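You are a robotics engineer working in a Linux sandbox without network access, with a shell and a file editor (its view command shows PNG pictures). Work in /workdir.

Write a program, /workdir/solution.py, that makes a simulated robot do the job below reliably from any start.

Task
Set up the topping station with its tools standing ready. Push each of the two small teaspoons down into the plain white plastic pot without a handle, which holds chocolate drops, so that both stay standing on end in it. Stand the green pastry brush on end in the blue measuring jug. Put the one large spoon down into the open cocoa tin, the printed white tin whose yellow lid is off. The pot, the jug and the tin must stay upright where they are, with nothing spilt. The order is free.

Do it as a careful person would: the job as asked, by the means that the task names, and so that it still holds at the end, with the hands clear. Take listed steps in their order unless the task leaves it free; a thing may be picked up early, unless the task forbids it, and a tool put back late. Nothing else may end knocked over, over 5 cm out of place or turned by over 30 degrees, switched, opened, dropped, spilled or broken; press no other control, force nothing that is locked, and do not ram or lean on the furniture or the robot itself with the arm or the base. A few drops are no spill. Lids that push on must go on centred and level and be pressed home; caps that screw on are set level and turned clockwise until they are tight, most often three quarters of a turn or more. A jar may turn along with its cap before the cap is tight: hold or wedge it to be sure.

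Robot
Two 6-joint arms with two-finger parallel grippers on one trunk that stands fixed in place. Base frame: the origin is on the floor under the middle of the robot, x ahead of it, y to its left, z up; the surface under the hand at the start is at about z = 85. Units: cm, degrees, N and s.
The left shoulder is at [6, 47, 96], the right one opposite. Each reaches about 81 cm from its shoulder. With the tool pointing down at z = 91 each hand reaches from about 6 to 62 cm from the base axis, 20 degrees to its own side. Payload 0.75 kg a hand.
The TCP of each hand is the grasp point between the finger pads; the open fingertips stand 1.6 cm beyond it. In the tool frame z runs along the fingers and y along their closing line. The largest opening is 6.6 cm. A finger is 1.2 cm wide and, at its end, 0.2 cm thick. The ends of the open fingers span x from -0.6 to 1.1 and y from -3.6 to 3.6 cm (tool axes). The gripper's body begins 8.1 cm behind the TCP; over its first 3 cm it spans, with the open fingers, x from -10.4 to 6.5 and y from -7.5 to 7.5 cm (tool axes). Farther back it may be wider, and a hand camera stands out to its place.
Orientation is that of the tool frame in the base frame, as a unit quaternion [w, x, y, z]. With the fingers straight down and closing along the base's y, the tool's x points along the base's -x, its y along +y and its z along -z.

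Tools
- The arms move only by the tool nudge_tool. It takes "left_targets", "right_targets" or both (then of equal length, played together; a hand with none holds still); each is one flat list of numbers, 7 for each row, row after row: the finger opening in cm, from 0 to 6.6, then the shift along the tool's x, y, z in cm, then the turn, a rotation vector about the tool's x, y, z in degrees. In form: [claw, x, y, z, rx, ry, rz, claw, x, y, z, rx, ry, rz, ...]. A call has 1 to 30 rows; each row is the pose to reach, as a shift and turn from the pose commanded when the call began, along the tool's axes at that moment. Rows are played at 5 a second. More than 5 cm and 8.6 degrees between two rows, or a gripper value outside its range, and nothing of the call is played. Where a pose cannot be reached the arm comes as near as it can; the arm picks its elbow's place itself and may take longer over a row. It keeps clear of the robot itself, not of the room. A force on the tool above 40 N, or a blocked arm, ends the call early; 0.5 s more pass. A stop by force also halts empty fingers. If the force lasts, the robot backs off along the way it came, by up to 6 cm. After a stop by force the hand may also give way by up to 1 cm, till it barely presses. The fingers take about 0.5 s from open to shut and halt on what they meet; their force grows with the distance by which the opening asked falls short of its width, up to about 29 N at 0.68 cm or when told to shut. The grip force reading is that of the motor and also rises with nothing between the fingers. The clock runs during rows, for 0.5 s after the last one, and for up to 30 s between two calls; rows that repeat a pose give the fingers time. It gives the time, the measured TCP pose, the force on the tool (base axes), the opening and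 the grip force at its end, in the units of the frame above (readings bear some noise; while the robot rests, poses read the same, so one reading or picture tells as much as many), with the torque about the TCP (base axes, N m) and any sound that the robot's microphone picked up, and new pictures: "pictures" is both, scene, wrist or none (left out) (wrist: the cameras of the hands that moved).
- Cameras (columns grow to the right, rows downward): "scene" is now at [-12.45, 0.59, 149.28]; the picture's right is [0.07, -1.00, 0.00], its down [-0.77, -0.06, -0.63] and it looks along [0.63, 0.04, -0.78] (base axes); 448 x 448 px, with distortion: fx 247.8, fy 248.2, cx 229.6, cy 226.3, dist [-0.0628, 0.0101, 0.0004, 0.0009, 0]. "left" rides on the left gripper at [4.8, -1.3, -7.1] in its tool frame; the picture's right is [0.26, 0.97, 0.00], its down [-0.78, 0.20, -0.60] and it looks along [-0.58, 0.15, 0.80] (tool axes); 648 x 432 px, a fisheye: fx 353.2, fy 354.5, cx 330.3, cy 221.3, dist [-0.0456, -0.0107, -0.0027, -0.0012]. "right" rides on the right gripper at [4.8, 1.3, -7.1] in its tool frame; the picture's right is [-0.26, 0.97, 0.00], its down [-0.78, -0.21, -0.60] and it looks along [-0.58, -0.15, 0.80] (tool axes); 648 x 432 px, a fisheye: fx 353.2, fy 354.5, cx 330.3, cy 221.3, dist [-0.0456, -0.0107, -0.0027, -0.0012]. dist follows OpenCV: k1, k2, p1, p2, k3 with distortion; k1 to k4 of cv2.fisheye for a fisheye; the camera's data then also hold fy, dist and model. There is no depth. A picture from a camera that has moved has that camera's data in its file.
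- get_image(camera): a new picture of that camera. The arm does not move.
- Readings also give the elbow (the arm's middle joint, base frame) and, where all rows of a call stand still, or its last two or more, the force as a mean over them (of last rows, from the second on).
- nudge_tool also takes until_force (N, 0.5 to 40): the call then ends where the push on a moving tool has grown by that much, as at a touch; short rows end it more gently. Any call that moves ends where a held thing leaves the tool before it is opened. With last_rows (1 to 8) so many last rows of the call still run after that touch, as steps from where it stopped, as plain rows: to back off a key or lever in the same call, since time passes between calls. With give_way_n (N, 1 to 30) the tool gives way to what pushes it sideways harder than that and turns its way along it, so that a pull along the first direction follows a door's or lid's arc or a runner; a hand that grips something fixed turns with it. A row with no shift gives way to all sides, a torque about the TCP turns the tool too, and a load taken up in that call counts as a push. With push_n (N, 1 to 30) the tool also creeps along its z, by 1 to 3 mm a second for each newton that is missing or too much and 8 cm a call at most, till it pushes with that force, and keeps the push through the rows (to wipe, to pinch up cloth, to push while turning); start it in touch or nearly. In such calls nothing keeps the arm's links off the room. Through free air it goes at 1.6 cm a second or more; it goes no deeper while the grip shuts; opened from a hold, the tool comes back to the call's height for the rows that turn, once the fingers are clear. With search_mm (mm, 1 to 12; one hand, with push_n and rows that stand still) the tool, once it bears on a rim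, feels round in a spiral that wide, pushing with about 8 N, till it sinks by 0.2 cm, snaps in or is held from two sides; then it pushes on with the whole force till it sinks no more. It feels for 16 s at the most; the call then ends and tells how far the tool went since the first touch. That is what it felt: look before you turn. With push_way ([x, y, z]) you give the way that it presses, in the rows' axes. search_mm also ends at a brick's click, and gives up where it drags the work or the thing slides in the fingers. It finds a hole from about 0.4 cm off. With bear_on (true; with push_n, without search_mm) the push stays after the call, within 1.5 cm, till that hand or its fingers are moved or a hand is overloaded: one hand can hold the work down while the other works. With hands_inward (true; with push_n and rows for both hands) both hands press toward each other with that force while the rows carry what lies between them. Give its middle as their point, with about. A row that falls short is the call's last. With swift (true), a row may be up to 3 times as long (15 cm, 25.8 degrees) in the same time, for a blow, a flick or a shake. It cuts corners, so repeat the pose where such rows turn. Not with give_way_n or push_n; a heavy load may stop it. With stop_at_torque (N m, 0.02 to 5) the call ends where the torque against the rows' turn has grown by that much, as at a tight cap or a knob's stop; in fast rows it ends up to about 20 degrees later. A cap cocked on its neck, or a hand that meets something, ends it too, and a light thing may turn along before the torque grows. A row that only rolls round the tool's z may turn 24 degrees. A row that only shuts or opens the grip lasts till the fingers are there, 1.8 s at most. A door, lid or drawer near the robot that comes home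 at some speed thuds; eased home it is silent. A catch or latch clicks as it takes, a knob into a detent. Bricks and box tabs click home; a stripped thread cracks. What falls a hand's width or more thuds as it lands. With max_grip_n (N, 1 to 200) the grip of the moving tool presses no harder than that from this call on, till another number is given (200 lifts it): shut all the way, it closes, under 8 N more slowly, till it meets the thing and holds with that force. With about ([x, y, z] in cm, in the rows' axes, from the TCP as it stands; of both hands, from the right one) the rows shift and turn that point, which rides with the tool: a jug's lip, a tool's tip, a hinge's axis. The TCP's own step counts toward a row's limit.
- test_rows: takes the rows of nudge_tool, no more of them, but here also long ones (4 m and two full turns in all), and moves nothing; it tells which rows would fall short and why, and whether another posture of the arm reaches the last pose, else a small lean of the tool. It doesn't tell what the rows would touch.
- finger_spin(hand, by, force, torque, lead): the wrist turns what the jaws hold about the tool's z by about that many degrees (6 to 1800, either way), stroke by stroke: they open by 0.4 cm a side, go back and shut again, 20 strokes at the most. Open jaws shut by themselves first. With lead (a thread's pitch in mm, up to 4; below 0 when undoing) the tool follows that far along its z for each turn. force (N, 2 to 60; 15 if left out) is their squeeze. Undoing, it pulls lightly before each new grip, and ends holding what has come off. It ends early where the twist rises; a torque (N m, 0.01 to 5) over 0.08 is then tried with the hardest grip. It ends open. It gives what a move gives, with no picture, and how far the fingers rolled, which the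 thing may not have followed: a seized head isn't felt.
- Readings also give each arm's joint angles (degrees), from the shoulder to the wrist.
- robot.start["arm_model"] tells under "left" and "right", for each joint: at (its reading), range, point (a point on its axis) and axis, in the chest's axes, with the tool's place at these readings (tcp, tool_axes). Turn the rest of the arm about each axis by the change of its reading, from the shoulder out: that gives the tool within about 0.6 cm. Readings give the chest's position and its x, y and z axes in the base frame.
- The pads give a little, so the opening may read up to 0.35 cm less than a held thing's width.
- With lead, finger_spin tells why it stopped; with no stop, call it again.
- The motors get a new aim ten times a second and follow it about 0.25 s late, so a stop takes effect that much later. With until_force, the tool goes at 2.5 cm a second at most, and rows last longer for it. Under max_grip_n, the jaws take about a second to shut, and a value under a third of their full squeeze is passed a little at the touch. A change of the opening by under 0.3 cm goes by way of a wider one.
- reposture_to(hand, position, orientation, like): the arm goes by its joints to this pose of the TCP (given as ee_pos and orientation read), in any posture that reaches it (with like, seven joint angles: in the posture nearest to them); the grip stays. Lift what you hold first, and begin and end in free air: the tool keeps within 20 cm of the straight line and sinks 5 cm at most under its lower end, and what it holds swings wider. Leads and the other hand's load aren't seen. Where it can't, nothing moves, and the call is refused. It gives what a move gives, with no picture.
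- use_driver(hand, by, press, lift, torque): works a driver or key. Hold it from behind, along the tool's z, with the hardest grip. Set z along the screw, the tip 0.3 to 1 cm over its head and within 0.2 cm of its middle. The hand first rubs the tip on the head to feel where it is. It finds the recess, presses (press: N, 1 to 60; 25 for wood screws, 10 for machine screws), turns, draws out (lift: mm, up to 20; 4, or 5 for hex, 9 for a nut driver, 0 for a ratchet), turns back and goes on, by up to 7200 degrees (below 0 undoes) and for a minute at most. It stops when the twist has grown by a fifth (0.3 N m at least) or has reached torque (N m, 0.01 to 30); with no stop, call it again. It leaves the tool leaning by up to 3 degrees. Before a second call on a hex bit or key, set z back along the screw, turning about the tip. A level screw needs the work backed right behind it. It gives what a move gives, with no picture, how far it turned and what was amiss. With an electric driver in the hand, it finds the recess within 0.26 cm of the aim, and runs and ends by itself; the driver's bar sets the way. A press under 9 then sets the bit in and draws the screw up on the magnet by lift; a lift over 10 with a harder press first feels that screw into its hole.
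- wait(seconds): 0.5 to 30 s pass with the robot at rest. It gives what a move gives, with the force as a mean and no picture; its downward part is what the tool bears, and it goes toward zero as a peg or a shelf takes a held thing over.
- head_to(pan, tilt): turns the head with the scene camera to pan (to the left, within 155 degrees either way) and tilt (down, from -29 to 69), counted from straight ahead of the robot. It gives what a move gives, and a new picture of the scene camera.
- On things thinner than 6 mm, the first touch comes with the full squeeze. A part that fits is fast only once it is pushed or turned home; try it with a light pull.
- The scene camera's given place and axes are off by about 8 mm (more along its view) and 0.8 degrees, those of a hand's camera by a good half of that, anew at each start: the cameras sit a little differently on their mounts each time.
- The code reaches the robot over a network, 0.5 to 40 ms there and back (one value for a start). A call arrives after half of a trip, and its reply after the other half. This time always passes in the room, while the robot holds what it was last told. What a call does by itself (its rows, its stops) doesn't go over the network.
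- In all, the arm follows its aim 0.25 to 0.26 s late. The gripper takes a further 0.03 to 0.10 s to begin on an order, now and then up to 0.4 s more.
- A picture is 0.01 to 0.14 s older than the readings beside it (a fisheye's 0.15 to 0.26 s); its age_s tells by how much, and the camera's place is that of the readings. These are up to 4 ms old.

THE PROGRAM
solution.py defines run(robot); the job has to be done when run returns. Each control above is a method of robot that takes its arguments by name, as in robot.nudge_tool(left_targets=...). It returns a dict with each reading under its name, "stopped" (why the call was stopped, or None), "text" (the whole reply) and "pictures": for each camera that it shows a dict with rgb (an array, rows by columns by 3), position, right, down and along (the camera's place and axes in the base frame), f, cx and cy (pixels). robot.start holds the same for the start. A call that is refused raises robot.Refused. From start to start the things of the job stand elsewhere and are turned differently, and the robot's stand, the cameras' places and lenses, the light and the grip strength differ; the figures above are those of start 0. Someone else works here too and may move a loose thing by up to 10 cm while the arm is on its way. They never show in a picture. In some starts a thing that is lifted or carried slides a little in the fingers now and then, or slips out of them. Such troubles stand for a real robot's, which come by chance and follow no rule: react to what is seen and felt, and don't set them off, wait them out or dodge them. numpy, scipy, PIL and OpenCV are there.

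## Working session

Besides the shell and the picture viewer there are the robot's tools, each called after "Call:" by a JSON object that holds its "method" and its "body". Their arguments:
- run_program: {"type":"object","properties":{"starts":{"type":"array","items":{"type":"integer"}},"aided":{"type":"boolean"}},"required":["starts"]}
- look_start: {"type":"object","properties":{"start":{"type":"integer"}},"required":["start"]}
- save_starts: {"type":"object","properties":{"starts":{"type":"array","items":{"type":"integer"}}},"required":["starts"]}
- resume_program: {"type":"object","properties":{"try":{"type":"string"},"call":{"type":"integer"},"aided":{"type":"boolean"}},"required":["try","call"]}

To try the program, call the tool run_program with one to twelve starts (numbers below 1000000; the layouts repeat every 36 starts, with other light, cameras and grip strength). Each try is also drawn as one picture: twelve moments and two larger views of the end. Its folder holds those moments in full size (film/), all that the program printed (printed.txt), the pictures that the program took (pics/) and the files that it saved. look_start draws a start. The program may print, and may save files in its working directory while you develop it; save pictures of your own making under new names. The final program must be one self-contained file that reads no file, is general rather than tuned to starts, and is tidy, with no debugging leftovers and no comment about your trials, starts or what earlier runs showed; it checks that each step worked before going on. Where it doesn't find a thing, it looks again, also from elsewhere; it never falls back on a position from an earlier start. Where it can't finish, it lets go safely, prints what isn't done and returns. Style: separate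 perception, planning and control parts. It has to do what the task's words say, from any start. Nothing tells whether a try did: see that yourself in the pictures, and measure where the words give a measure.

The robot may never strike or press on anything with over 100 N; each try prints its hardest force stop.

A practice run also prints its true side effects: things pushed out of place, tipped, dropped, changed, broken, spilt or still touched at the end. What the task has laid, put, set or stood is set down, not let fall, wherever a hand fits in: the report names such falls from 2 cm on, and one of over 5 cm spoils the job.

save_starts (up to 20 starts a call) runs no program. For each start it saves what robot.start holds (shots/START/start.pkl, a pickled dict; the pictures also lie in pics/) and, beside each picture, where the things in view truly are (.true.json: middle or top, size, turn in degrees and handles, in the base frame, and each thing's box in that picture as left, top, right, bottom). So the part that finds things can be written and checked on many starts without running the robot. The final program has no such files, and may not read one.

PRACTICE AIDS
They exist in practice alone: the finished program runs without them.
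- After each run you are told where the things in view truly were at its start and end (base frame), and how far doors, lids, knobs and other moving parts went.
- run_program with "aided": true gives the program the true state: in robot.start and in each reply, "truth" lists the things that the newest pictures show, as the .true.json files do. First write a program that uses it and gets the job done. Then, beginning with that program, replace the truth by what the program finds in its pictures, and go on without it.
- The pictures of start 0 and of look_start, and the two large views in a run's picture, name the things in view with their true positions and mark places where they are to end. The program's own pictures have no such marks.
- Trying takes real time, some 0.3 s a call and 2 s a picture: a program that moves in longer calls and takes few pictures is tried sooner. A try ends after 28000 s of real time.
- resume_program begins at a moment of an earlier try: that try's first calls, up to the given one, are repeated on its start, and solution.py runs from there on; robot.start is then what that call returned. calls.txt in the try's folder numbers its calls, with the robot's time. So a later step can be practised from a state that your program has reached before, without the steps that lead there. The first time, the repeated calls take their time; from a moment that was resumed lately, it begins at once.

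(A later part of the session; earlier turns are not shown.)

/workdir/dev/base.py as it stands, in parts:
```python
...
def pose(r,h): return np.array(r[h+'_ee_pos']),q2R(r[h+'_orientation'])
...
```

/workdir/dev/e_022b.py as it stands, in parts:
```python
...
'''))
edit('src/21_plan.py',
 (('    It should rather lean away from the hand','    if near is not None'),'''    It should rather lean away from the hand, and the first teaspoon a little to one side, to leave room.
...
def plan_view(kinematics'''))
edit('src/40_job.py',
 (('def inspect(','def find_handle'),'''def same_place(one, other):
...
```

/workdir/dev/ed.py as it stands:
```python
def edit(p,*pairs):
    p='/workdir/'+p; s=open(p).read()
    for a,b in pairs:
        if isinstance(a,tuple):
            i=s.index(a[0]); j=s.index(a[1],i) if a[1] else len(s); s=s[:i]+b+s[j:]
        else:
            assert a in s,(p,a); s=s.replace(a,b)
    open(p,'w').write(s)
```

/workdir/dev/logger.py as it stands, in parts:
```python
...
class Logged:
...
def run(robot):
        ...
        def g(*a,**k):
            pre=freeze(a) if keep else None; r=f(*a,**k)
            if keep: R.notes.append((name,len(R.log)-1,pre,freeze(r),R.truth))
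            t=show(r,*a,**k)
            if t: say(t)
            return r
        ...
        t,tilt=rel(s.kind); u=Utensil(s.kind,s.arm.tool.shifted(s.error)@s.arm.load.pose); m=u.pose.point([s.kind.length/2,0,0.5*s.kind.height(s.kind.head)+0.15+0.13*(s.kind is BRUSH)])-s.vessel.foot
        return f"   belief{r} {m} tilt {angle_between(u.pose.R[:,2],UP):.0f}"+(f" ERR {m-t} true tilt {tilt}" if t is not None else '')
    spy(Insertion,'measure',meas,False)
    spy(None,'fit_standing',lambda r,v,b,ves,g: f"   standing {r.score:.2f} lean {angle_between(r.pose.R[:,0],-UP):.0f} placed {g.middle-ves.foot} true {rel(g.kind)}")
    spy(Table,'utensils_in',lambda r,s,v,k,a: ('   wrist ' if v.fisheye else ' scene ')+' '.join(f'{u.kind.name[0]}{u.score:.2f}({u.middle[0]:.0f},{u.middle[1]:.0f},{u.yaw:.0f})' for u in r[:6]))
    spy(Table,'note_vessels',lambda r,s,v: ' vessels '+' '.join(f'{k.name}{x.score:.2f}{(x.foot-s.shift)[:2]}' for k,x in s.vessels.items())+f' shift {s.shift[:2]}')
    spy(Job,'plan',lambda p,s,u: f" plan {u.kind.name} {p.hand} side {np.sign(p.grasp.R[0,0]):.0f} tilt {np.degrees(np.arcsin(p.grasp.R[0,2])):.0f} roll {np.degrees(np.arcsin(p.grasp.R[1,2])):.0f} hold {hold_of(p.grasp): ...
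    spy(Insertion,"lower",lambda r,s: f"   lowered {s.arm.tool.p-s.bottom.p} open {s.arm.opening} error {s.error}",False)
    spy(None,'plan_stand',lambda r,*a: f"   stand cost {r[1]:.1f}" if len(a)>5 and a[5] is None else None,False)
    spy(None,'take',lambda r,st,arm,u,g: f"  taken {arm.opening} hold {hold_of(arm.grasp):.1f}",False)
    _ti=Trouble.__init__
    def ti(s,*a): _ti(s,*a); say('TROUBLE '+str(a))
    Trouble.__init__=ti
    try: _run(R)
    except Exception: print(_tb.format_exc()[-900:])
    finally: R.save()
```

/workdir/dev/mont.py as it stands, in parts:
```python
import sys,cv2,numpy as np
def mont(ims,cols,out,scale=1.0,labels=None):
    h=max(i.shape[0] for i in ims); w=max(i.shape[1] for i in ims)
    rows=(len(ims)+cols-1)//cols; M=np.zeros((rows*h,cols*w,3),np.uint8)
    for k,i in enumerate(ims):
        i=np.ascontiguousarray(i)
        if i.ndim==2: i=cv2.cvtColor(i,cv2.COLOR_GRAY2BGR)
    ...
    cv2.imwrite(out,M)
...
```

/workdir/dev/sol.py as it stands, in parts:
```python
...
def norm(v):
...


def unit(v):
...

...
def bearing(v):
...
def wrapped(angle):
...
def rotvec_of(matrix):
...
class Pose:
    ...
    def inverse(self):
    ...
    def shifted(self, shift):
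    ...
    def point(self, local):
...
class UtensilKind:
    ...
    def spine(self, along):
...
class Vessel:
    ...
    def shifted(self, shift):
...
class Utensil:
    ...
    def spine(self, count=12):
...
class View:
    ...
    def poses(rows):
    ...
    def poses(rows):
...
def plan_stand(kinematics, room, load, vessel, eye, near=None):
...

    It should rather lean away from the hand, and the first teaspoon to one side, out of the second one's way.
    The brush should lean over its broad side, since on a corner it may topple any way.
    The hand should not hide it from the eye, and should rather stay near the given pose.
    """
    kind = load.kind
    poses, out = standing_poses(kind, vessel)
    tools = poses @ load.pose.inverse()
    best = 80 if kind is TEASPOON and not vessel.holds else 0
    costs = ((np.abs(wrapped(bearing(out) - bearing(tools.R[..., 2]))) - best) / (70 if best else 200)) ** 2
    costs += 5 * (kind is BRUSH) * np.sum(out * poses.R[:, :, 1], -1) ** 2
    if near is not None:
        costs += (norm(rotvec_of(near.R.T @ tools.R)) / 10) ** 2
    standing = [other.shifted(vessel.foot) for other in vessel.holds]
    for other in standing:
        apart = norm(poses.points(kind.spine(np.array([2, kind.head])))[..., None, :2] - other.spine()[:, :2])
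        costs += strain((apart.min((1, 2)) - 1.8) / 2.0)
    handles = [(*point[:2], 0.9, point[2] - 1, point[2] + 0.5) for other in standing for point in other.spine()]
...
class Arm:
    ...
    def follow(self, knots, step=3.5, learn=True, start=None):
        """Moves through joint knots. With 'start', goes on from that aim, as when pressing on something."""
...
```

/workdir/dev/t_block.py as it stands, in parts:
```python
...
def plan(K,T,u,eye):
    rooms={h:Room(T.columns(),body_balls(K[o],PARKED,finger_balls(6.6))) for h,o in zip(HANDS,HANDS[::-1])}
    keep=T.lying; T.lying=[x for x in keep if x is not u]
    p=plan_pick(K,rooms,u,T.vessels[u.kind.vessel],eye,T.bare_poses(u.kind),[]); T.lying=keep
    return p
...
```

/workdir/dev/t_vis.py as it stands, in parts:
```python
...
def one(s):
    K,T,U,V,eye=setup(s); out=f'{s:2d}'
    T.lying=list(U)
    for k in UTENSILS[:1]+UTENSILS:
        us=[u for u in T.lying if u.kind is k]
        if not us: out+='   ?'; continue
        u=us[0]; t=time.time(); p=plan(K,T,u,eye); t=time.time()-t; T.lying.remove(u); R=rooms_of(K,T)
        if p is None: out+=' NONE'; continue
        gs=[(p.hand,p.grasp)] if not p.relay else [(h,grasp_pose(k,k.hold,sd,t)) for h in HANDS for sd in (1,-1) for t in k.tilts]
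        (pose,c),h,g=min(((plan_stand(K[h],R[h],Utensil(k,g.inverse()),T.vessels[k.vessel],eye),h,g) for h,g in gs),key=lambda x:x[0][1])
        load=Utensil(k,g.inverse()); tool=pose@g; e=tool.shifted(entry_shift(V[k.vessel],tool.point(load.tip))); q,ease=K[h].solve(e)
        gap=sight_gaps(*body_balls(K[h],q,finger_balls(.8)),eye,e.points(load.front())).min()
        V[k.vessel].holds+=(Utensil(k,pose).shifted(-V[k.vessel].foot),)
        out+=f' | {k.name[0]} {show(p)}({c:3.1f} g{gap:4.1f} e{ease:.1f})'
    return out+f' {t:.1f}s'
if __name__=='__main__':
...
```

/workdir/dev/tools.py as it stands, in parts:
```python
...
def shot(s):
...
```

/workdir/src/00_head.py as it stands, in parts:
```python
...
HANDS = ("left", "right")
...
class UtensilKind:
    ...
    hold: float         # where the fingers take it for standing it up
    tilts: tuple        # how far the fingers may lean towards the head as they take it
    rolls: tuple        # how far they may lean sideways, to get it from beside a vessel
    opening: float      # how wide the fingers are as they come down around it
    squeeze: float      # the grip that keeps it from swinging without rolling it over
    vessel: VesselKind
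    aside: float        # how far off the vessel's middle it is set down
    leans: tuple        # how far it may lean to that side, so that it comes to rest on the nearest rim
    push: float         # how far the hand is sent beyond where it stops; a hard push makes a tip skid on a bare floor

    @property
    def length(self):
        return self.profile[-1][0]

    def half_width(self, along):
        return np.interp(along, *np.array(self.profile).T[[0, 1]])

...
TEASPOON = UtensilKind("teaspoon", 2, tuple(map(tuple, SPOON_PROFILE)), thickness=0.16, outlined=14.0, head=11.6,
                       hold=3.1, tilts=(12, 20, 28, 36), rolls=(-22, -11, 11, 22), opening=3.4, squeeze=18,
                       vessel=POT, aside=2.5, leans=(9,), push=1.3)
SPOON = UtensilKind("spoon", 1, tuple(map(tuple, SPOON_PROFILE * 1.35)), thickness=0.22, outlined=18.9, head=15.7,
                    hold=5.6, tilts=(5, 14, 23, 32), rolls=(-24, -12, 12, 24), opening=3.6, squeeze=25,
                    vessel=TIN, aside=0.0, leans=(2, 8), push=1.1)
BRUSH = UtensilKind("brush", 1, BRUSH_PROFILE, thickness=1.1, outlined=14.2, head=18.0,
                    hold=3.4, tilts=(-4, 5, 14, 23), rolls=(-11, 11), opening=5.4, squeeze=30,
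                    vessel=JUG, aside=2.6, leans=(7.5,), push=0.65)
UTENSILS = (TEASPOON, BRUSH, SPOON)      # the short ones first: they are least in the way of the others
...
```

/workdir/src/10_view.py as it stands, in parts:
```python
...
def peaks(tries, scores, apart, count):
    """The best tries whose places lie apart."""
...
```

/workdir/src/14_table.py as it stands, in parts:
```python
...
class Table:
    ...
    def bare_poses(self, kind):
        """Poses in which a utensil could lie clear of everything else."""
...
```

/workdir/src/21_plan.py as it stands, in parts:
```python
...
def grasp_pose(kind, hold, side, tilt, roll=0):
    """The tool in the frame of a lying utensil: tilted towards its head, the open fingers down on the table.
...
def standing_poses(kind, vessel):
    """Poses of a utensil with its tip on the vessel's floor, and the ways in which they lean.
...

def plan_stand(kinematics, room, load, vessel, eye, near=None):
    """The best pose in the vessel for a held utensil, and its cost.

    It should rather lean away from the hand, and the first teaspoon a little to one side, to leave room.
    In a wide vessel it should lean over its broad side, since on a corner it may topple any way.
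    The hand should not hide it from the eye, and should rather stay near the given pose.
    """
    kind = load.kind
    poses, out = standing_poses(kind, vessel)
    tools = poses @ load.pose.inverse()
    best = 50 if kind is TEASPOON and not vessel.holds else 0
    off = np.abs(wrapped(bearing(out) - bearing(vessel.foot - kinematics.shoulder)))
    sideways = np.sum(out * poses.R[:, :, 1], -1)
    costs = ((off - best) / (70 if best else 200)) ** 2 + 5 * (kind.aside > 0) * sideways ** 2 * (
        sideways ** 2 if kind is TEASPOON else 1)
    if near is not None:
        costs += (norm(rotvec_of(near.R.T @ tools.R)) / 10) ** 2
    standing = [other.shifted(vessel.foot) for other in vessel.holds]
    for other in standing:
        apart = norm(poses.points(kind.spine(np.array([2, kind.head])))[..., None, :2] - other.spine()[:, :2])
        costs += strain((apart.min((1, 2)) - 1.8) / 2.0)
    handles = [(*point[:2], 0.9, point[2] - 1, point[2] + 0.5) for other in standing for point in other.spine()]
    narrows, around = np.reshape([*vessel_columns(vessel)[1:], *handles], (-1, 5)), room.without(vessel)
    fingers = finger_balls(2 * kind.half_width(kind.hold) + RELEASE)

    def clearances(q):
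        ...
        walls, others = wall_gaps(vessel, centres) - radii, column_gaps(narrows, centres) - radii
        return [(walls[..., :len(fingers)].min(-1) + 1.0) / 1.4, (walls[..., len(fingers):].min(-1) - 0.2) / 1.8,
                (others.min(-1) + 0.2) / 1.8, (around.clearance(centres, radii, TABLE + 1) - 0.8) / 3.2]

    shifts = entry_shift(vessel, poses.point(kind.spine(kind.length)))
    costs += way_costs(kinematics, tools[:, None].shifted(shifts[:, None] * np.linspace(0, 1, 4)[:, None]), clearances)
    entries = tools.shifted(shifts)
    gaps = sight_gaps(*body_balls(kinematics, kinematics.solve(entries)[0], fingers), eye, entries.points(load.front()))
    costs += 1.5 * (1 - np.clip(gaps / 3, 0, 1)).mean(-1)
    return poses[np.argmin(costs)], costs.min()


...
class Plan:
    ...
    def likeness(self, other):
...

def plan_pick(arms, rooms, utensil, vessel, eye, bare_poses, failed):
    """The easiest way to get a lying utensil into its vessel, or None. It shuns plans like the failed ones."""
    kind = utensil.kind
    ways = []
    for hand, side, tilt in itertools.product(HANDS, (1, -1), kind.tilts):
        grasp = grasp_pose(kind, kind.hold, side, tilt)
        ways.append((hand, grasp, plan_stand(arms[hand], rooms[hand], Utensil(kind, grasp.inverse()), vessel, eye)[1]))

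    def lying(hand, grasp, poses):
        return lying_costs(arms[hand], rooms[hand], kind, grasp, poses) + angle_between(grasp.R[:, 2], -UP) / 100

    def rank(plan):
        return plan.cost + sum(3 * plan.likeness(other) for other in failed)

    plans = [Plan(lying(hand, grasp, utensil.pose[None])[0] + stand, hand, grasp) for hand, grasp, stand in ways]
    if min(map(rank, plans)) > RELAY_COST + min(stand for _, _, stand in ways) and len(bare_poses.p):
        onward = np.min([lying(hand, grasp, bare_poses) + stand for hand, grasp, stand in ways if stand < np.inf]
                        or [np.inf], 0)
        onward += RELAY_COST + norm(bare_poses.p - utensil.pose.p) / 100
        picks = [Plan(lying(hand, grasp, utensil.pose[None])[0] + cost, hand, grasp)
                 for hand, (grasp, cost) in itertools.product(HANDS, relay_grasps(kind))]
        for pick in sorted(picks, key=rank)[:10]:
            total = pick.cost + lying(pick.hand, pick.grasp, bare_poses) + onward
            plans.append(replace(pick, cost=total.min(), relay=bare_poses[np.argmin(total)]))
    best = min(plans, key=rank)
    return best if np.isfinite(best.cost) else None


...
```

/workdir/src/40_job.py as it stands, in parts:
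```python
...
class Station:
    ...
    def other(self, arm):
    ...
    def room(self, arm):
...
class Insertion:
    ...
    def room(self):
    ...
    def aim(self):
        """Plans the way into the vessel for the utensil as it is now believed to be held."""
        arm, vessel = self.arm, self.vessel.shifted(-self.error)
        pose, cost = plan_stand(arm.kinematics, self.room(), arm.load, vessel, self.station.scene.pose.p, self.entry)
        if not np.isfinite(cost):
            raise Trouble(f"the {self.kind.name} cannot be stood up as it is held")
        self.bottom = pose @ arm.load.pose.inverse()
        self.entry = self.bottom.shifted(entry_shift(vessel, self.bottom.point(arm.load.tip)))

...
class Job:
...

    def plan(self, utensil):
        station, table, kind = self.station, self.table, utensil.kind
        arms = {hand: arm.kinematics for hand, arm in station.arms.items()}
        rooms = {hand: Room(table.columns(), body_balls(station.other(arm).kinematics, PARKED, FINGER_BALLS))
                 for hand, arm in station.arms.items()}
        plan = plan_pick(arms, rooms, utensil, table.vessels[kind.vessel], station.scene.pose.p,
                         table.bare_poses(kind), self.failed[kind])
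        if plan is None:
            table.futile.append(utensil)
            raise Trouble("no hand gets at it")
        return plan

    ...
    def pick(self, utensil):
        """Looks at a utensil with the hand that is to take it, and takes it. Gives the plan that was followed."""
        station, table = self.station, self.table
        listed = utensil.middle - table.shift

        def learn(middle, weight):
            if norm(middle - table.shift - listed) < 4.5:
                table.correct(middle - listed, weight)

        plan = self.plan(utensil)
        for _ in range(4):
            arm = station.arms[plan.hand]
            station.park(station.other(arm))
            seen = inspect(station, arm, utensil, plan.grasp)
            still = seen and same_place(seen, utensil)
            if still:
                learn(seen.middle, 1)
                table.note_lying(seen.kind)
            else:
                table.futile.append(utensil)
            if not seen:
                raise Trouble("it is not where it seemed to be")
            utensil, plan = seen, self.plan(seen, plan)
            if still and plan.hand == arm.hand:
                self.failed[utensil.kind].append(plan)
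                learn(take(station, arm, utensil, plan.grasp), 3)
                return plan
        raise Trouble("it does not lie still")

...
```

```bash
cd /workdir && cat > dev/e_022c.py <<'E'
from ed import edit
edit('src/21_plan.py',
 ('''    sideways = np.sum(out * poses.R[:, :, 1], -1)
    costs = ((off - best) / (70 if best else 200)) ** 2 + 5 * (kind.aside > 0) * sideways ** 2 * (
        sideways ** 2 if kind is TEASPOON else 1)
''','''    costs = ((off - best) / (70 if best else 200)) ** 2 + kind.topples * np.sum(out * poses.R[:, :, 1], -1) ** 2
'''),
 ('''eye, bare_poses, failed):
    """The easiest way to get a lying utensil into its vessel, or None. It shuns plans like the failed ones."""''',
  '''eye, bare_poses, dislike):
    """The easiest way to get a lying utensil into its vessel, or None. 'dislike' adds a cost to each plan."""'''),
 ('return plan.cost + sum(3 * plan.likeness(other) for other in failed)','return plan.cost + dislike(plan)'))
edit('src/00_head.py',
 ('''    push: float  ''','''    topples: float      # the cost of leaning it edgeways, from where it may topple any way
    push: float  '''),
 ('leans=(9,), push','leans=(9,), topples=3, push'),('leans=(2, 8), push','leans=(2, 8), topples=0, push'),('leans=(7.5,), push','leans=(7.5,), topples=5, push'))
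edit('src/21_plan.py',('''    In a wide vessel it should lean over its broad side, since on a corner it may topple any way.
''',''))
edit('src/40_job.py',
 ('''    def plan(self, utensil):
        station, table, kind = self.station, self.table, utensil.kind
''','''    def plan(self, utensil, ready=HANDS):
        """A plan unlike those that failed, rather for a hand that is ready."""
        station, table, kind = self.station, self.table, utensil.kind

        def dislike(plan):
            return 1.5 * (plan.hand not in ready) + sum(3 * plan.likeness(other) for other in self.failed[kind])

'''),
 ('table.bare_poses(kind), self.failed[kind])','table.bare_poses(kind), dislike)'),
 ('self.plan(seen, plan)','self.plan(seen, [arm.hand])'))
E
cd dev && python e_022c.py && ./build.sh dev/logger.py && cat t_ord2.py | head -30; sed -i 's/spy(Job,.plan.,lambda p,s,u:/spy(Job,"plan",lambda p,s,u,*a:/' logger.py; grep -n 'spy(Job' logger.py | cut -c1-60
```

```text
from t_block import *
def rooms_of(K,T): return {h:Room(T.columns(),body_balls(K[o],PARKED,finger_balls(6.6))) for h,o in zip(HANDS,HANDS[::-1])}
def stand(K,T,k,eye):
    R=rooms_of(K,T); r=[plan_stand(K[h],R[h],Utensil(k,grasp_pose(k,k.hold,sd,t).inverse()),T.vessels[k.vessel],eye) for h in HANDS for sd in (1,-1) for t in k.tilts]
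    return min(r,key=lambda x:x[1])
def one(s):
    K,T,U,V,eye=setup(s); out=f'{s:2d}'
    for order in ((BRUSH,SPOON,TEASPOON,TEASPOON),(TEASPOON,TEASPOON,BRUSH,SPOON)):
        for v in V.values(): v.holds=()
        T.lying=list(U); out+=' ||'
        for k in order:
            us=[u for u in T.lying if u.kind is k]
            if not us: out+='   ?'; continue
            u=us[0]; p=plan(K,T,u,eye); T.lying.remove(u)
            pose,c=stand(K,T,k,eye); V[k.vessel].holds+=(Utensil(k,pose).shifted(-V[k.vessel].foot),)
            out+=f' {k.name[0]} {show(p)}({c:4.1f})'
    return out
if __name__=='__main__':
    with Pool(2) as p:
        for o in p.imap(one,list(map(int,sys.argv[1:])) or range(36)): print(o,flush=True)
58:    spy(Job,"plan",lambda p,s,u,*a: f" plan {u.kind.name}
```

```bash
cd /workdir/dev && grep -n "plan_pick" t_*.py | cut -c1-200; sed -i 's/T.bare_poses(u.kind),\[\])/T.bare_poses(u.kind),lambda p:0)/' t_block.py; grep -n plan_pick t_block.py; python - <<'E'
s=open('t_vis.py').read()
s=s.replace("""({c:3.1f} g{gap:4.1f} e{ease:.1f})'""","""({c:3.1f} g{gap:4.1f} e{ease:.1f}'+(f' f{unit((pose.point(k.spine(14))-V[k.vessel].foot)*[1,1,0])@pose.R[:,2]:4.1f} b{bearing(pose.p-V[k.vessel].foot):4.0f})' if k is TEASPOON else ')')""")
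open('t_vis.py','w').write(s)
E
OMP_NUM_THREADS=1 timeout 560 python t_vis.py
```

```text
t_block.py:10:    p=plan_pick(K,rooms,u,T.vessels[u.kind.vessel],eye,T.bare_poses(u.kind),[]); T.lying=keep
t_plan.py:9:        p=plan_pick(K,rooms,u,V[u.kind.vessel],eye,T.bare_poses(u.kind),[])
10:    p=plan_pick(K,rooms,u,T.vessels[u.kind.vessel],eye,T.bare_poses(u.kind),lambda p:0); T.lying=keep
 0 | t r  4.2  (4.0 g-0.1 e0.2 f-1.0 b  28) | t r  3.0  (2.6 g-0.7 e0.8 f 1.0 b-168) | b r  0.2  (0.0 g 8.5 e1.0) | s l  0.1  (0.0 g 4.9 e1.0) 1.5s
 1 | t r  6.3R (1.3 g 0.3 e0.8 f-1.0 b  20) | t r  2.9  (2.5 g-0.9 e1.0 f 1.0 b-168) | b r  0.2  (0.0 g 7.6 e1.0) | s l  0.1  (0.0 g 4.8 e1.0) 0.8s
 2 | t l  9.6R (3.5 g 0.8 e0.2 f-1.0 b -44) | t r  7.3R (2.3 g 3.5 e1.0 f 1.0 b 128) | b r  0.4  (0.2 g 6.8 e0.9) | s l  0.2  (0.0 g 5.4 e1.0) 1.8s
 3 | t r  8.8  (6.8 g-2.3 e1.0 f 1.0 b 176) | t r 16.3R (11.7 g 1.0 e0.4 f-0.0 b -84) | b r  2.0  (0.3 g 8.4 e1.0) | s l  0.3  (0.1 g 4.7 e1.0) 1.7s
 4 | t l  9.3R (2.9 g 1.0 e0.4 f-0.9 b -49) | t l  2.7  (2.3 g-0.0 e1.0 f 1.0 b 168) | b r  3.5  (0.6 g 7.2 e1.0) | s l  0.1  (0.0 g 5.0 e1.0) 0.9s
 5 | t l  7.7  (4.6 g-0.8 e1.0 f 1.0 b 168) | t l 10.4  (10.0 g 2.7 e0.8 f 0.8 b 113) | b r  1.1  (0.4 g 8.2 e1.0) | s l  0.1  (0.0 g 4.9 e1.0) 1.1s
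 6 | t r  9.5R (5.0 g-0.8 e0.8 f 1.0 b-160) | t l  8.7  (8.5 g-1.5 e0.3 f 1.0 b 152) | b r  0.1  (0.0 g 7.4 e1.0) | s l  0.1  (0.0 g 4.8 e1.0) 1.3s
 7 | t r  0.4  (0.2 g 3.6 e1.0 f-1.0 b  60) | t r  3.3  (2.0 g 3.3 e1.0 f 1.0 b-120) | b r  0.5  (0.4 g 8.1 e1.0) | s l  1.2  (0.7 g 3.9 e1.0) 0.9s
 8 | t l  3.8  (3.3 g 1.2 e0.2 f-1.0 b -36) | t l  3.1  (2.4 g 0.3 e1.0 f 1.0 b 168) | b r  0.8  (0.7 g 6.3 e0.8) | s l  0.1  (0.0 g 5.1 e1.0) 1.2s
 9 | t r  5.2  (5.0 g 3.1 e0.7 f 1.0 b-120) | t l  2.9  (2.6 g-0.3 e1.0 f 1.0 b 160) | b r  0.6  (0.6 g 6.6 e1.0) | s l  0.1  (0.0 g 4.9 e1.0) 0.9s
10 | t r  9.4R (4.7 g-0.6 e1.0 f 1.0 b-160) | t r 12.4  (12.2 g 1.5 e0.0 f-0.9 b  81) | b r  0.7  (0.5 g 9.2 e1.0) | s l  1.1  (0.7 g 3.7 e1.0) 1.1s
11 | t l  0.6  (0.3 g 3.7 e0.9 f-1.0 b -52) | t l  3.0  (2.8 g-3.1 e1.0 f 1.0 b-168) | b l  4.9R (0.5 g 8.2 e1.0) | s l  0.3  (0.1 g 5.1 e1.0) 1.2s
12 | t r  6.8R (2.2 g 3.1 e0.3 f-1.0 b  60) | t l  3.2  (2.9 g-0.7 e1.0 f 1.0 b 160) | b r  0.5  (0.5 g 7.6 e1.0) | s l  4.2R (0.0 g 4.9 e1.0) 2.7s
13 | t r  4.6R (0.0 g 3.9 e1.0 f-1.0 b  68) | t r  1.5  (1.1 g 2.5 e1.0 f-0.9 b -25) | b r  0.5  (0.5 g 7.6 e1.0) | s r  3.0  (2.7 g-0.1 e0.6) 0.9s
14 | t l  3.0  (1.9 g-0.1 e0.8 f-1.0 b -12) | t l  3.2  (2.8 g-4.4 e0.9 f 1.0 b-176) | b r  0.4  (0.4 g 8.3 e1.0) | s l  4.2R (0.0 g 5.4 e1.0) 2.4s
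15 | t r  8.9R (3.4 g 1.4 e0.2 f-1.0 b  44) | t r  4.9  (2.5 g 3.7 e1.0 f 1.0 b-128) | b r  0.6  (0.5 g 9.3 e0.9) | s l  0.1  (0.0 g 5.0 e1.0) 0.9s
16 | t r  3.6  (3.3 g 3.6 e0.8 f 1.0 b-112) | t r  7.7R (2.6 g-1.5 e1.0 f 1.0 b 168) | b r  0.6  (0.6 g 6.8 e1.0) | s l  0.1  (0.0 g 4.8 e1.0) 1.2s
17 | t r  3.7  (3.5 g 0.4 e0.2 f-1.0 b  20) | t r  1.7  (1.4 g 3.8 e1.0 f 1.0 b-136) | b r  0.2  (0.0 g 7.3 e1.0) | s l  0.1  (0.0 g 4.8 e1.0) 1.2s
18 | t l  4.0  (1.9 g 0.3 e0.5 f-1.0 b -20) | t l  2.9  (2.5 g-0.5 e1.0 f 1.0 b 168) | b r  0.2  (0.0 g 8.8 e1.0) | s l  0.3  (0.1 g 5.0 e1.0) 1.5s
19 | t r  0.7  (0.4 g 4.0 e0.7 f-1.0 b  84) | t r  5.8R (1.4 g 2.2 e1.0 f-0.9 b -33) | b r  0.1  (0.0 g 6.4 e1.0) | s r  1.1  (0.8 g 4.8 e0.8) 0.9s
20 | t r  4.3  (2.7 g 1.2 e0.3 f-1.0 b  36) | t r  2.7  (2.4 g-0.4 e1.0 f 1.0 b-176) | b r  0.2  (0.0 g 8.9 e1.0) | s l  0.2  (0.0 g 4.9 e1.0) 1.3s
21 | t r  1.9  (0.6 g 1.4 e0.9 f-1.0 b  20) | t r  6.2R (1.9 g 3.4 e1.0 f-0.9 b  89) | b r  0.2  (0.0 g 8.8 e1.0) | s l  0.1  (0.0 g 5.0 e1.0) 1.4s
22 | t r  5.2R (0.3 g 2.7 e1.0 f-1.0 b  12) | t r  7.2R (2.5 g-1.2 e1.0 f 1.0 b 176) | b r  4.5R (0.0 g 7.8 e1.0) | s l  0.1  (0.0 g 4.5 e1.0) 1.0s
23 | t r  6.3R (1.2 g 0.8 e0.8 f-1.0 b  12) | t l  6.8R (2.4 g-0.6 e1.0 f 1.0 b-176) | b r  0.3  (0.3 g 9.8 e1.0) | s l  0.1  (0.0 g 5.0 e1.0) 0.9s
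24 | t r  0.6  (0.2 g 3.9 e1.0 f-1.0 b  52) | t r  5.8  (4.7 g 2.6 e1.0 f 1.0 b-136) | b r  0.5  (0.4 g 8.0 e1.0) | s l  0.1  (0.0 g 4.8 e1.0) 1.1s
25 | t l  6.7  (4.9 g 3.9 e0.3 f 1.0 b 112) | t l  7.3  (7.0 g 0.0 e0.1 f-0.5 b -86) | b r  0.6  (0.5 g 7.8 e1.0) | s l  0.1  (0.0 g 4.8 e1.0) 1.4s
26 | t r  1.6  (1.4 g 2.0 e0.6 f-1.0 b  36) | t r  2.9  (2.6 g-1.0 e1.0 f 1.0 b-176) | b r  0.3  (0.2 g 6.8 e1.0) | s l  1.5  (1.3 g 4.0 e0.9) 0.6s
27 | t l  1.6  (1.4 g 0.4 e0.7 f-1.0 b -20) | t l  2.2  (1.8 g 3.8 e1.0 f 1.0 b 120) | b r  0.2  (0.0 g 7.8 e1.0) | s l  0.1  (0.0 g 5.2 e1.0) 1.0s
28 | t r  9.8R (5.5 g-0.7 e0.7 f 0.8 b-169) | t l 10.8R (6.0 g 3.9 e0.1 f 1.0 b 112) | b r  0.5  (0.4 g 8.1 e1.0) | s l  4.2R (0.0 g 5.0 e1.0) 2.6s
29 | t r  3.7  (3.5 g 0.4 e0.3 f-1.0 b  20) | t r  3.6  (2.7 g-1.2 e1.0 f 1.0 b-168) | b r  0.5  (0.4 g 8.1 e1.0) | s l  1.6  (1.3 g 3.6 e0.9) 0.5s
30 | t r  3.6  (3.4 g 3.6 e0.8 f 1.0 b-120) | t l  9.1R (4.2 g-1.7 e0.6 f 1.0 b 152) | b r  1.0  (0.6 g 6.5 e1.0) | s l  0.1  (0.0 g 4.6 e1.0) 0.9s
31 | t r  8.1R (0.7 g 1.6 e0.8 f-1.0 b  12) | t r  6.0  (5.2 g 0.0 e1.0 f-0.5 b  78) | b r  0.2  (0.0 g 7.8 e1.0) | s l  0.1  (0.0 g 4.8 e1.0) 1.5s
32 | t r  1.4  (1.2 g 3.1 e0.6 f-1.0 b  52) | t r  2.7  (2.3 g-0.3 e1.0 f 1.0 b-168) | b r  0.3  (0.1 g 8.2 e0.8) | s l  0.1  (0.0 g 4.9 e1.0) 1.4s
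33 | t r  6.1R (1.8 g 1.0 e0.6 f-1.0 b  12) | t r  2.7  (2.3 g-0.5 e1.0 f 1.0 b-176) | b r  0.1  (0.0 g 6.7 e1.0) | s l  0.2  (0.0 g 4.4 e1.0) 1.1s
34 | t l  4.6  (4.3 g 3.6 e1.0 f 1.0 b 128) | t l  7.7  (7.4 g-3.3 e0.6 f 1.0 b-176) | b r  0.7  (0.6 g 5.7 e1.0) | s l  0.1  (0.0 g 4.9 e1.0) 0.8s
35 | t r  1.9  (1.7 g 2.7 e0.5 f-1.0 b  60) | t l  2.2  (1.9 g 3.2 e0.6 f-0.9 b -89) | b r  0.5  (0.4 g 8.2 e1.0) | s l  0.1  (0.0 g 5.1 e1.0) 1.6s
```

```bash
cd /workdir/dev && cp sol.py sol_new.py && python - <<'E'
s=open('sol.py').read()
s=s.replace('best = 50 if','best = 80 if').replace('bearing(vessel.foot - kinematics.shoulder)','bearing(tools.R[..., 2])').replace('topples=3','topples=0')
open('sol.py','w').write(s)
E
OMP_NUM_THREADS=1 timeout 560 python t_vis.py 3 5 6 9 10 24 25 28 30 31 34 | cut -c1-100; cp sol_new.py sol.py; python - <<'E'
from tools import *
for s in (3,5,6,10,25,28,34):
    st,U,V=shot(s); print(s,{k.name:(v.foot[:2].round(0).tolist(),v.handle_bearings) for k,v in V.items()})
E
```

```text
 3 | t r  7.9R (3.5 g 2.4 e0.8 f 0.5 b 162) | t r  9.8R (5.3 g-0.1 e0.8 f 0.5 b-114) | b r  2.5  (0.
 5 | t l  5.5  (2.4 g 3.0 e0.9 f 0.5 b-170) | t l  4.6  (4.4 g 1.3 e0.5 f-0.0 b  76) | b r  1.5  (0.
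 6 | t r  8.4R (3.9 g-0.9 e0.7 f 0.5 b-106) | t l  5.9  (5.7 g-1.5 e0.3 f 1.0 b 152) | b r  0.1  (0.
 9 | t r  3.6  (3.4 g 2.4 e0.6 f 0.5 b 178) | t l  3.8  (3.4 g 1.8 e0.5 f-0.0 b  68) | b r  0.9  (0.
10 | t r  8.4R (3.7 g-0.4 e0.8 f 0.5 b -98) | t r  4.3  (4.0 g-1.4 e0.7 f 0.8 b 169) | b r  1.0  (0.
24 | t r  1.1  (0.7 g 3.6 e1.0 f-0.9 b  89) | t r  4.8R (0.4 g 3.3 e0.8 f-0.9 b -17) | b r  0.8  (0.
25 | t l  4.9  (3.1 g 4.2 e0.6 f 0.5 b  66) | t l  4.5  (4.2 g 1.8 e0.2 f-0.5 b-102) | b r  0.9  (0.
28 | t r  8.6R (4.2 g-0.7 e0.7 f 0.8 b-169) | t l 10.4R (5.5 g 1.6 e0.2 f 0.5 b  98) | b r  0.9  (0.
30 | t r  2.9  (2.6 g 3.2 e0.8 f 0.8 b-151) | t l  8.8R (3.8 g 3.7 e0.8 f 0.5 b -66) | b r  1.2  (0.
31 | t r  8.3R (0.9 g 3.5 e0.9 f-0.5 b 118) | t r  3.6  (2.8 g-1.9 e0.8 f-0.5 b -70) | b r  0.1  (0.
34 | t l  2.7  (2.5 g 2.9 e1.0 f 0.5 b-178) | t l  6.8  (6.5 g 2.8 e0.8 f 0.8 b 105) | b r  0.9  (0.
3 {'pot': ([71.0, -16.0], ()), 'jug': ([60.0, -38.0], (34.0,)), 'tin': ([45.0, -0.0], ())}
5 {'pot': ([68.0, 11.0], ()), 'jug': ([61.0, -22.0], (-38.0,)), 'tin': ([69.0, 29.0], ())}
6 {'pot': ([66.0, -4.0], ()), 'jug': ([48.0, -28.0], (-35.0,)), 'tin': ([46.0, 21.0], ())}
10 {'pot': ([62.0, -1.0], ()), 'jug': ([64.0, -21.0], (-139.0,)), 'tin': ([57.0, 14.0], ())}
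25 {'pot': ([69.0, 15.0], ()), 'jug': ([58.0, -5.0], (3.0,)), 'tin': ([50.0, 22.0], ())}
28 {'pot': ([68.0, 8.0], ()), 'jug': ([60.0, -16.0], (-2.0,)), 'tin': ([49.0, 24.0], ())}
34 {'pot': ([66.0, 8.0], ()), 'jug': ([66.0, -10.0], (-86.0,)), 'tin': ([70.0, 27.0], ())}
```

```bash
cd /workdir && cat > dev/e_022d.py <<'E'
from ed import edit
edit('src/21_plan.py',
 (('def plan_stand(','    standing = [other.shifted'),'''def standing_costs(kinematics, room, load, vessel, eye):
    """Poses in the vessel for a held utensil, and their costs.

    It should rather lean away from the hand, and the hand should not hide it from the eye.
    """
    kind = load.kind
    poses, out = standing_poses(kind, vessel)
    tools = poses @ load.pose.inverse()
    costs = (wrapped(bearing(out) - bearing(tools.R[..., 2])) / 200) ** 2
    costs += kind.topples * np.sum(out * poses.R[:, :, 1], -1) ** 2
'''),
 ('''    costs += 1.5 * (1 - np.clip(gaps / 3, 0, 1)).mean(-1)
    return poses[np.argmin(costs)], costs.min()
''','''    return poses, costs + 1.5 * (1 - np.clip(gaps / 3, 0, 1)).mean(-1)


def standing_ways(kinematics, room, kind, vessel, eye, tilts):
    """The grasps from which a utensil might be stood up, each with the least cost of that."""
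    for side, tilt in itertools.product((1, -1), tilts):
        grasp = grasp_pose(kind, kind.hold, side, tilt)
        yield grasp, standing_costs(kinematics, room, Utensil(kind, grasp.inverse()), vessel, eye)[1].min()


def plan_stand(kinematics, room, load, vessel, eye, near):
    """The best pose in the vessel for a held utensil, or None.

    It should leave room for the next of its kind, and the tool should rather stay near the given pose.
    """
    kind = load.kind
    poses, costs = standing_costs(kinematics, room, load, vessel, eye)
    if near is not None:
        costs += (norm(rotvec_of(near.R.T @ poses.R @ load.pose.R.T)) / 10) ** 2

    def total(index):
        if len(vessel.holds) + 1 >= kind.count:
            return costs[index]
        filled = replace(vessel, holds=(Utensil(kind, poses[index].shifted(-vessel.foot)),))
        onward = [cost for _, cost in standing_ways(kinematics, room, kind, filled, eye, kind.tilts[1::2])]
        return costs[index] + min(*onward, 15)

    choices = peaks(np.c_[poses.p[:, :2], np.arange(len(costs))], -costs, 1.8, 3 if near else 9)
    return poses[min((int(choice[2]) for choice in choices), key=total)] if choices else None
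'''),
 (('    ways = []\n    for hand, side, tilt in itertools.product(HANDS, (1, -1), kind.tilts)','    def lying(hand, grasp, poses)'),
  '''    ways = [(hand, *way) for hand in HANDS
            for way in standing_ways(arms[hand], rooms[hand], kind, vessel, eye, kind.tilts)]

'''))
edit('src/40_job.py',
 ('''        pose, cost = plan_stand(arm.kinematics, self.room(), arm.load, vessel, self.station.scene.pose.p, self.entry)
        if not np.isfinite(cost):''','''        pose = plan_stand(arm.kinematics, self.room(), arm.load, vessel, self.station.scene.pose.p, self.entry)
        if pose is None:'''))
edit('dev/logger.py',('''lambda r,*a: f"   stand cost {r[1]:.1f}" if len(a)>5 and a[5] is None else None''','''lambda r,k,room,load,v,eye,near: r and f"   stand face {unit((r.point(load.kind.spine(load.kind.length))-v.foot)*[1,1,0])@r.R[:,2]:.1f} at {bearing(r.p-v.foot):.0f}"'''))
edit('dev/t_vis.py',
 ("(pose,c),h,g=min(((plan_stand(K[h],R[h],Utensil(k,g.inverse()),T.vessels[k.vessel],eye),h,g) for h,g in gs),key=lambda x:x[0][1])",
  "c,h,g=min(((standing_costs(K[h],R[h],Utensil(k,g.inverse()),T.vessels[k.vessel],eye)[1].min(),h,g) for h,g in gs),key=lambda x:x[0]); t=time.time(); pose=plan_stand(K[h],R[h],Utensil(k,g.inverse()),T.vessels[k.vessel],eye,None); tt=max(tt,time.time()-t); P,C=standing_costs(K[h],R[h],Utensil(k,g.inverse()),T.vessels[k.vessel],eye); c=C[np.argmin(norm(P.p-pose.p)+norm(rotvec_of(pose.R.T@P.R)))]"),
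 ("T.lying=list(U)","T.lying=list(U); tt=0"),("{t:.1f}s","{tt:.1f}s"))
E
cd dev && python e_022d.py && ./build.sh dev/logger.py && OMP_NUM_THREADS=1 timeout 560 python t_vis.py | cut -c1-94,155-
```

```text
 0 | t r  3.2  (7.6 g 2.0 e0.3 f-0.0 b -68) | t r  3.2  (2.8 g-0.7 e0.8 f 1.0 b-168) | b r  0.
 1 | t r  6.1R (1.1 g 0.3 e0.8 f-1.0 b  20) | t r  3.1  (2.7 g-0.9 e1.0 f 1.0 b-168) | b r  0.
 2 | t l  8.7R (5.3 g 2.3 e0.6 f 0.5 b 178) | t r  8.7R (3.8 g 3.0 e0.8 f 1.0 b-120) | b r  0.
 3 | t r  7.4R (4.7 g 0.1 e0.5 f 0.8 b 161) | t r 11.4R (6.9 g-0.1 e0.8 f 0.5 b-114) | b r  2.
 4 | t l  9.0R (4.6 g 2.9 e0.4 f-0.5 b-110) | t l  3.1  (2.8 g-0.0 e1.0 f 1.0 b 168) | b r  3.
 5 | t l  5.9  (4.1 g-1.4 e0.8 f 0.8 b-161) | t l  4.7  (4.4 g 3.5 e0.9 f 1.0 b 136) | b r  1.
 6 | t r  7.7R (4.9 g-1.0 e0.5 f 0.8 b 169) | t l 11.5R (6.8 g-0.4 e0.5 f 0.8 b-129) | b r  0.
 7 | t r  0.3  (0.0 g 3.6 e1.0 f-1.0 b  60) | t r  3.5  (2.2 g 3.3 e1.0 f 1.0 b-120) | b r  0.
 8 | t l  3.5  (2.9 g 1.2 e0.2 f-1.0 b -36) | t l  3.2  (2.5 g 0.3 e1.0 f 1.0 b 168) | b r  1.
 9 | t r  3.4  (5.6 g 2.4 e0.6 f 0.5 b 178) | t l  6.7  (6.3 g 1.8 e0.5 f-0.0 b  68) | b r  0.
10 | t r  7.7R (5.9 g-0.4 e0.8 f 0.5 b -98) | t r  4.7  (4.4 g-0.6 e1.0 f 1.0 b-160) | b r  1.
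11 | t l  0.4  (0.1 g 3.7 e0.9 f-1.0 b -52) | t l  3.3  (3.0 g-0.6 e1.0 f 1.0 b 168) | b l  5.
12 | t r  6.3R (4.1 g-1.4 e0.8 f 0.8 b 169) | t l  6.5R (1.9 g 3.7 e0.9 f 1.0 b-112) | b r  0.
13 | t r  4.6R (0.0 g 2.8 e1.0 f-1.0 b  12) | t r  1.3  (1.0 g 3.6 e1.0 f-0.9 b 105) | b r  0.
14 | t l  2.9  (1.8 g-0.1 e0.8 f-1.0 b -12) | t l  3.4  (3.1 g-1.5 e1.0 f 1.0 b 168) | b r  0.
15 | t r  8.3R (2.6 g 3.7 e1.0 f 1.0 b-128) | t r  7.9  (5.5 g-0.3 e0.8 f 0.8 b 169) | b r  1.
16 | t r  2.0  (4.4 g-0.7 e0.8 f 0.8 b 177) | t r  7.4R (2.4 g 3.6 e0.8 f 1.0 b-112) | b r  0.
17 | t r  3.1  (3.0 g 4.1 e0.7 f 0.8 b-105) | t r  3.5  (3.2 g-0.4 e0.9 f 1.0 b-176) | b r  0.
18 | t l  3.8  (1.7 g 0.3 e0.5 f-1.0 b -20) | t l  3.1  (2.7 g-0.5 e1.0 f 1.0 b 168) | b r  0.
19 | t r  0.5  (0.2 g 3.4 e1.0 f-1.0 b   4) | t r  5.9R (1.5 g 2.2 e1.0 f-0.9 b -73) | b r  0.
20 | t r  4.0  (2.4 g 1.2 e0.3 f-1.0 b  36) | t r  2.9  (2.6 g-0.4 e1.0 f 1.0 b-176) | b r  0.
21 | t r  1.7  (0.3 g 1.4 e0.9 f-1.0 b  20) | t r  6.2R (1.8 g 3.4 e1.0 f-0.9 b  89) | b r  0.
22 | t r  5.0R (0.0 g 2.7 e1.0 f-1.0 b  12) | t r  7.4R (2.7 g 3.8 e1.0 f-0.9 b 105) | b r  4.
23 | t r  6.1R (0.9 g 0.8 e0.8 f-1.0 b  12) | t l  7.0R (2.6 g-0.6 e1.0 f 1.0 b-176) | b r  0.
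24 | t r  0.4  (0.0 g 3.9 e1.0 f-1.0 b  52) | t r  5.9  (4.8 g 2.6 e1.0 f 1.0 b-136) | b r  0.
25 | t l  5.9  (5.6 g 2.6 e0.4 f-0.5 b  22) | t l  4.4  (4.2 g 3.9 e0.3 f 1.0 b 112) | b r  0.
26 | t r  1.3  (1.1 g 2.0 e0.6 f-1.0 b  36) | t r  3.1  (2.8 g-1.0 e1.0 f 1.0 b-176) | b r  0.
27 | t l  1.4  (1.2 g 0.4 e0.7 f-1.0 b -20) | t l  2.4  (2.0 g 3.8 e1.0 f 1.0 b 120) | b r  0.
28 | t r  8.4R (5.6 g 3.9 e0.3 f 1.0 b 128) | t l 10.8R (5.9 g-0.7 e0.7 f 0.8 b-169) | b r  0.
29 | t r  2.9  (5.2 g 1.3 e0.8 f 0.5 b-106) | t r  4.9  (4.0 g-1.2 e1.0 f 1.0 b-176) | b r  0.
30 | t r  2.1  (4.5 g-1.4 e0.7 f 0.8 b 169) | t l  7.5R (2.4 g 3.6 e0.8 f 1.0 b-120) | b r  1.
31 | t r  7.9R (0.5 g 1.6 e0.8 f-1.0 b  12) | t r  6.0  (5.2 g-1.9 e0.8 f-0.5 b -70) | b r  0.
32 | t r  1.2  (1.0 g 3.1 e0.6 f-1.0 b  52) | t r  2.9  (2.5 g-0.3 e1.0 f 1.0 b-168) | b r  0.
33 | t r  5.8R (1.5 g 1.0 e0.6 f-1.0 b  12) | t r  2.8  (2.5 g-0.5 e1.0 f 1.0 b-176) | b r  0.
34 | t l  2.9  (4.6 g-1.4 e0.7 f 0.8 b-161) | t l  5.1  (4.8 g 2.9 e1.0 f 1.0 b 128) | b r  0.
35 | t r  1.7  (1.5 g 2.7 e0.5 f-1.0 b  60) | t l  2.2  (1.9 g 3.2 e0.6 f-0.9 b -89) | b r  0.
```

```bash
cd /workdir && cat > dev/e_022e.py <<'E'
from ed import edit
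edit('src/21_plan.py',
 ('''    It should rather lean away from the hand, and the hand should not hide it from the eye.
''','''    It should rather lean away from the hand, the more so if another is to follow.
    The hand should not hide it from the eye.
'''),
 ('''bearing(tools.R[..., 2])) / 200) ** 2''','''bearing(tools.R[..., 2])) / (200 if is_last(kind, vessel) else 95)) ** 2'''),
 ('if len(vessel.holds) + 1 >= kind.count:','if is_last(kind, vessel):'),
 ('def standing_costs(','''def is_last(kind, vessel):
    """Whether the next utensil of a kind is the last one for the vessel."""
    return len(vessel.holds) + 1 >= kind.count


def standing_costs('''))
E
cd dev && python e_022e.py && ./build.sh dev/logger.py && OMP_NUM_THREADS=1 timeout 560 python t_vis.py | sed 's/| b.*)//'
```

```text
 0 | t r  3.9  (3.7 g-0.1 e0.2 f-1.0 b  28) | t r  3.2  (2.8 g-0.7 e0.8 f 1.0 b-168)  0.8s
 1 | t r  6.1R (1.1 g 0.3 e0.8 f-1.0 b  20) | t r  3.1  (2.7 g-0.9 e1.0 f 1.0 b-168)  1.0s
 2 | t l  9.2R (3.1 g 0.8 e0.2 f-1.0 b -44) | t r  7.4R (2.4 g 3.5 e1.0 f 1.0 b 128)  0.8s
 3 | t r 10.2R (6.7 g 0.1 e0.5 f 0.8 b 161) | t r 11.4R (6.9 g-0.1 e0.8 f 0.5 b-114)  0.6s
 4 | t l  9.2R (2.8 g 0.4 e0.5 f-1.0 b  -4) | t l  2.9  (2.5 g-0.0 e1.0 f 1.0 b 168)  1.1s
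 5 | t l  8.7  (7.6 g 1.3 e0.5 f-0.0 b  76) | t l  3.1  (2.7 g 0.2 e0.7 f 1.0 b 168)  1.0s
 6 | t r 10.5R (9.2 g 1.0 e0.1 f-0.0 b -68) | t l  5.9  (5.7 g-1.5 e0.3 f 1.0 b 152)  0.4s
 7 | t r  0.3  (0.0 g 3.6 e1.0 f-1.0 b  60) | t r  3.5  (2.2 g 3.3 e1.0 f 1.0 b-120)  1.9s
 8 | t l  3.5  (2.9 g 1.2 e0.2 f-1.0 b -36) | t l  3.2  (2.5 g 0.3 e1.0 f 1.0 b 168)  0.8s
 9 | t r  6.2  (6.9 g 2.4 e0.6 f 0.5 b 178) | t l  6.7  (6.3 g 1.8 e0.5 f-0.0 b  68)  0.4s
10 | t r 10.5R (7.2 g-0.4 e0.8 f 0.5 b -98) | t r  4.7  (4.4 g-0.6 e1.0 f 1.0 b-160)  0.4s
11 | t l  0.4  (0.1 g 3.7 e0.9 f-1.0 b -52) | t l  3.3  (3.0 g-0.6 e1.0 f 1.0 b 168)  1.7s
12 | t r  6.6R (2.0 g 3.1 e0.3 f-1.0 b  60) | t l  3.4  (3.1 g-0.7 e1.0 f 1.0 b 160)  0.8s
13 | t r  4.6R (0.0 g 2.8 e1.0 f-1.0 b  12) | t r  1.3  (1.0 g 3.6 e1.0 f-0.9 b 105)  1.7s
14 | t l  2.9  (1.8 g-0.1 e0.8 f-1.0 b -12) | t l  3.4  (3.1 g-1.5 e1.0 f 1.0 b 168)  1.2s
15 | t r  8.5R (3.0 g 1.4 e0.2 f-1.0 b  44) | t r  5.0  (2.6 g 3.7 e1.0 f 1.0 b-128)  1.1s
16 | t r  4.8  (6.1 g 2.9 e0.7 f 0.5 b-174) | t r  8.2R (3.2 g 3.6 e0.8 f 1.0 b-112)  0.5s
17 | t r  3.3  (3.1 g 0.4 e0.2 f-1.0 b  20) | t r  1.9  (1.5 g 3.8 e1.0 f 1.0 b-136)  0.8s
18 | t l  3.8  (1.7 g 0.3 e0.5 f-1.0 b -20) | t l  3.1  (2.7 g-0.5 e1.0 f 1.0 b 168)  0.9s
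19 | t r  0.5  (0.2 g 3.4 e1.0 f-1.0 b   4) | t r  5.9R (1.5 g 2.2 e1.0 f-0.9 b -73)  2.2s
20 | t r  4.0  (2.4 g 1.2 e0.3 f-1.0 b  36) | t r  2.9  (2.6 g-0.4 e1.0 f 1.0 b-176)  0.7s
21 | t r  1.7  (0.3 g 1.4 e0.9 f-1.0 b  20) | t r  6.2R (1.8 g 3.4 e1.0 f-0.9 b  89)  1.4s
22 | t r  5.0R (0.0 g 2.7 e1.0 f-1.0 b  12) | t r  7.4R (2.7 g 3.8 e1.0 f-0.9 b 105)  1.9s
23 | t r  6.1R (0.9 g 0.8 e0.8 f-1.0 b  12) | t l  7.0R (2.6 g-0.6 e1.0 f 1.0 b-176)  0.9s
24 | t r  0.4  (0.0 g 3.9 e1.0 f-1.0 b  52) | t r  5.9  (4.8 g 2.6 e1.0 f 1.0 b-136)  1.9s
25 | t l  6.3  (4.6 g 1.2 e0.1 f-1.0 b -36) | t l  4.3  (4.1 g 3.9 e0.3 f 1.0 b 112)  0.7s
26 | t r  1.3  (1.1 g 2.0 e0.6 f-1.0 b  36) | t r  3.1  (2.8 g-1.0 e1.0 f 1.0 b-176)  1.5s
27 | t l  1.4  (1.2 g 0.4 e0.7 f-1.0 b -20) | t l  2.4  (2.0 g 3.8 e1.0 f 1.0 b 120)  1.6s
28 | t r 10.8R (6.4 g-0.7 e0.7 f 0.8 b-169) | t l 11.1R (6.3 g 3.9 e0.1 f 1.0 b 112)  0.5s
29 | t r  3.4  (3.2 g 0.4 e0.3 f-1.0 b  20) | t r  3.8  (2.9 g-1.2 e1.0 f 1.0 b-168)  1.3s
30 | t r  4.9  (6.2 g 2.9 e0.6 f 0.5 b 178) | t l  8.3R (3.3 g 3.6 e0.8 f 1.0 b-120)  0.7s
31 | t r  7.9R (0.5 g 1.6 e0.8 f-1.0 b  12) | t r  6.0  (5.2 g-1.9 e0.8 f-0.5 b -70)  1.6s
32 | t r  1.2  (1.0 g 3.1 e0.6 f-1.0 b  52) | t r  2.9  (2.5 g-0.3 e1.0 f 1.0 b-168)  1.6s
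33 | t r  5.8R (1.5 g 1.0 e0.6 f-1.0 b  12) | t r  2.8  (2.5 g-0.5 e1.0 f 1.0 b-176)  0.9s
34 | t l  5.1  (7.1 g 2.5 e0.4 f-0.0 b-140) | t l  4.5  (4.2 g 2.9 e1.0 f 1.0 b 128)  0.5s
35 | t r  1.7  (1.5 g 2.7 e0.5 f-1.0 b  60) | t l  2.2  (1.9 g 3.2 e0.6 f-0.9 b -89)  1.2s
```

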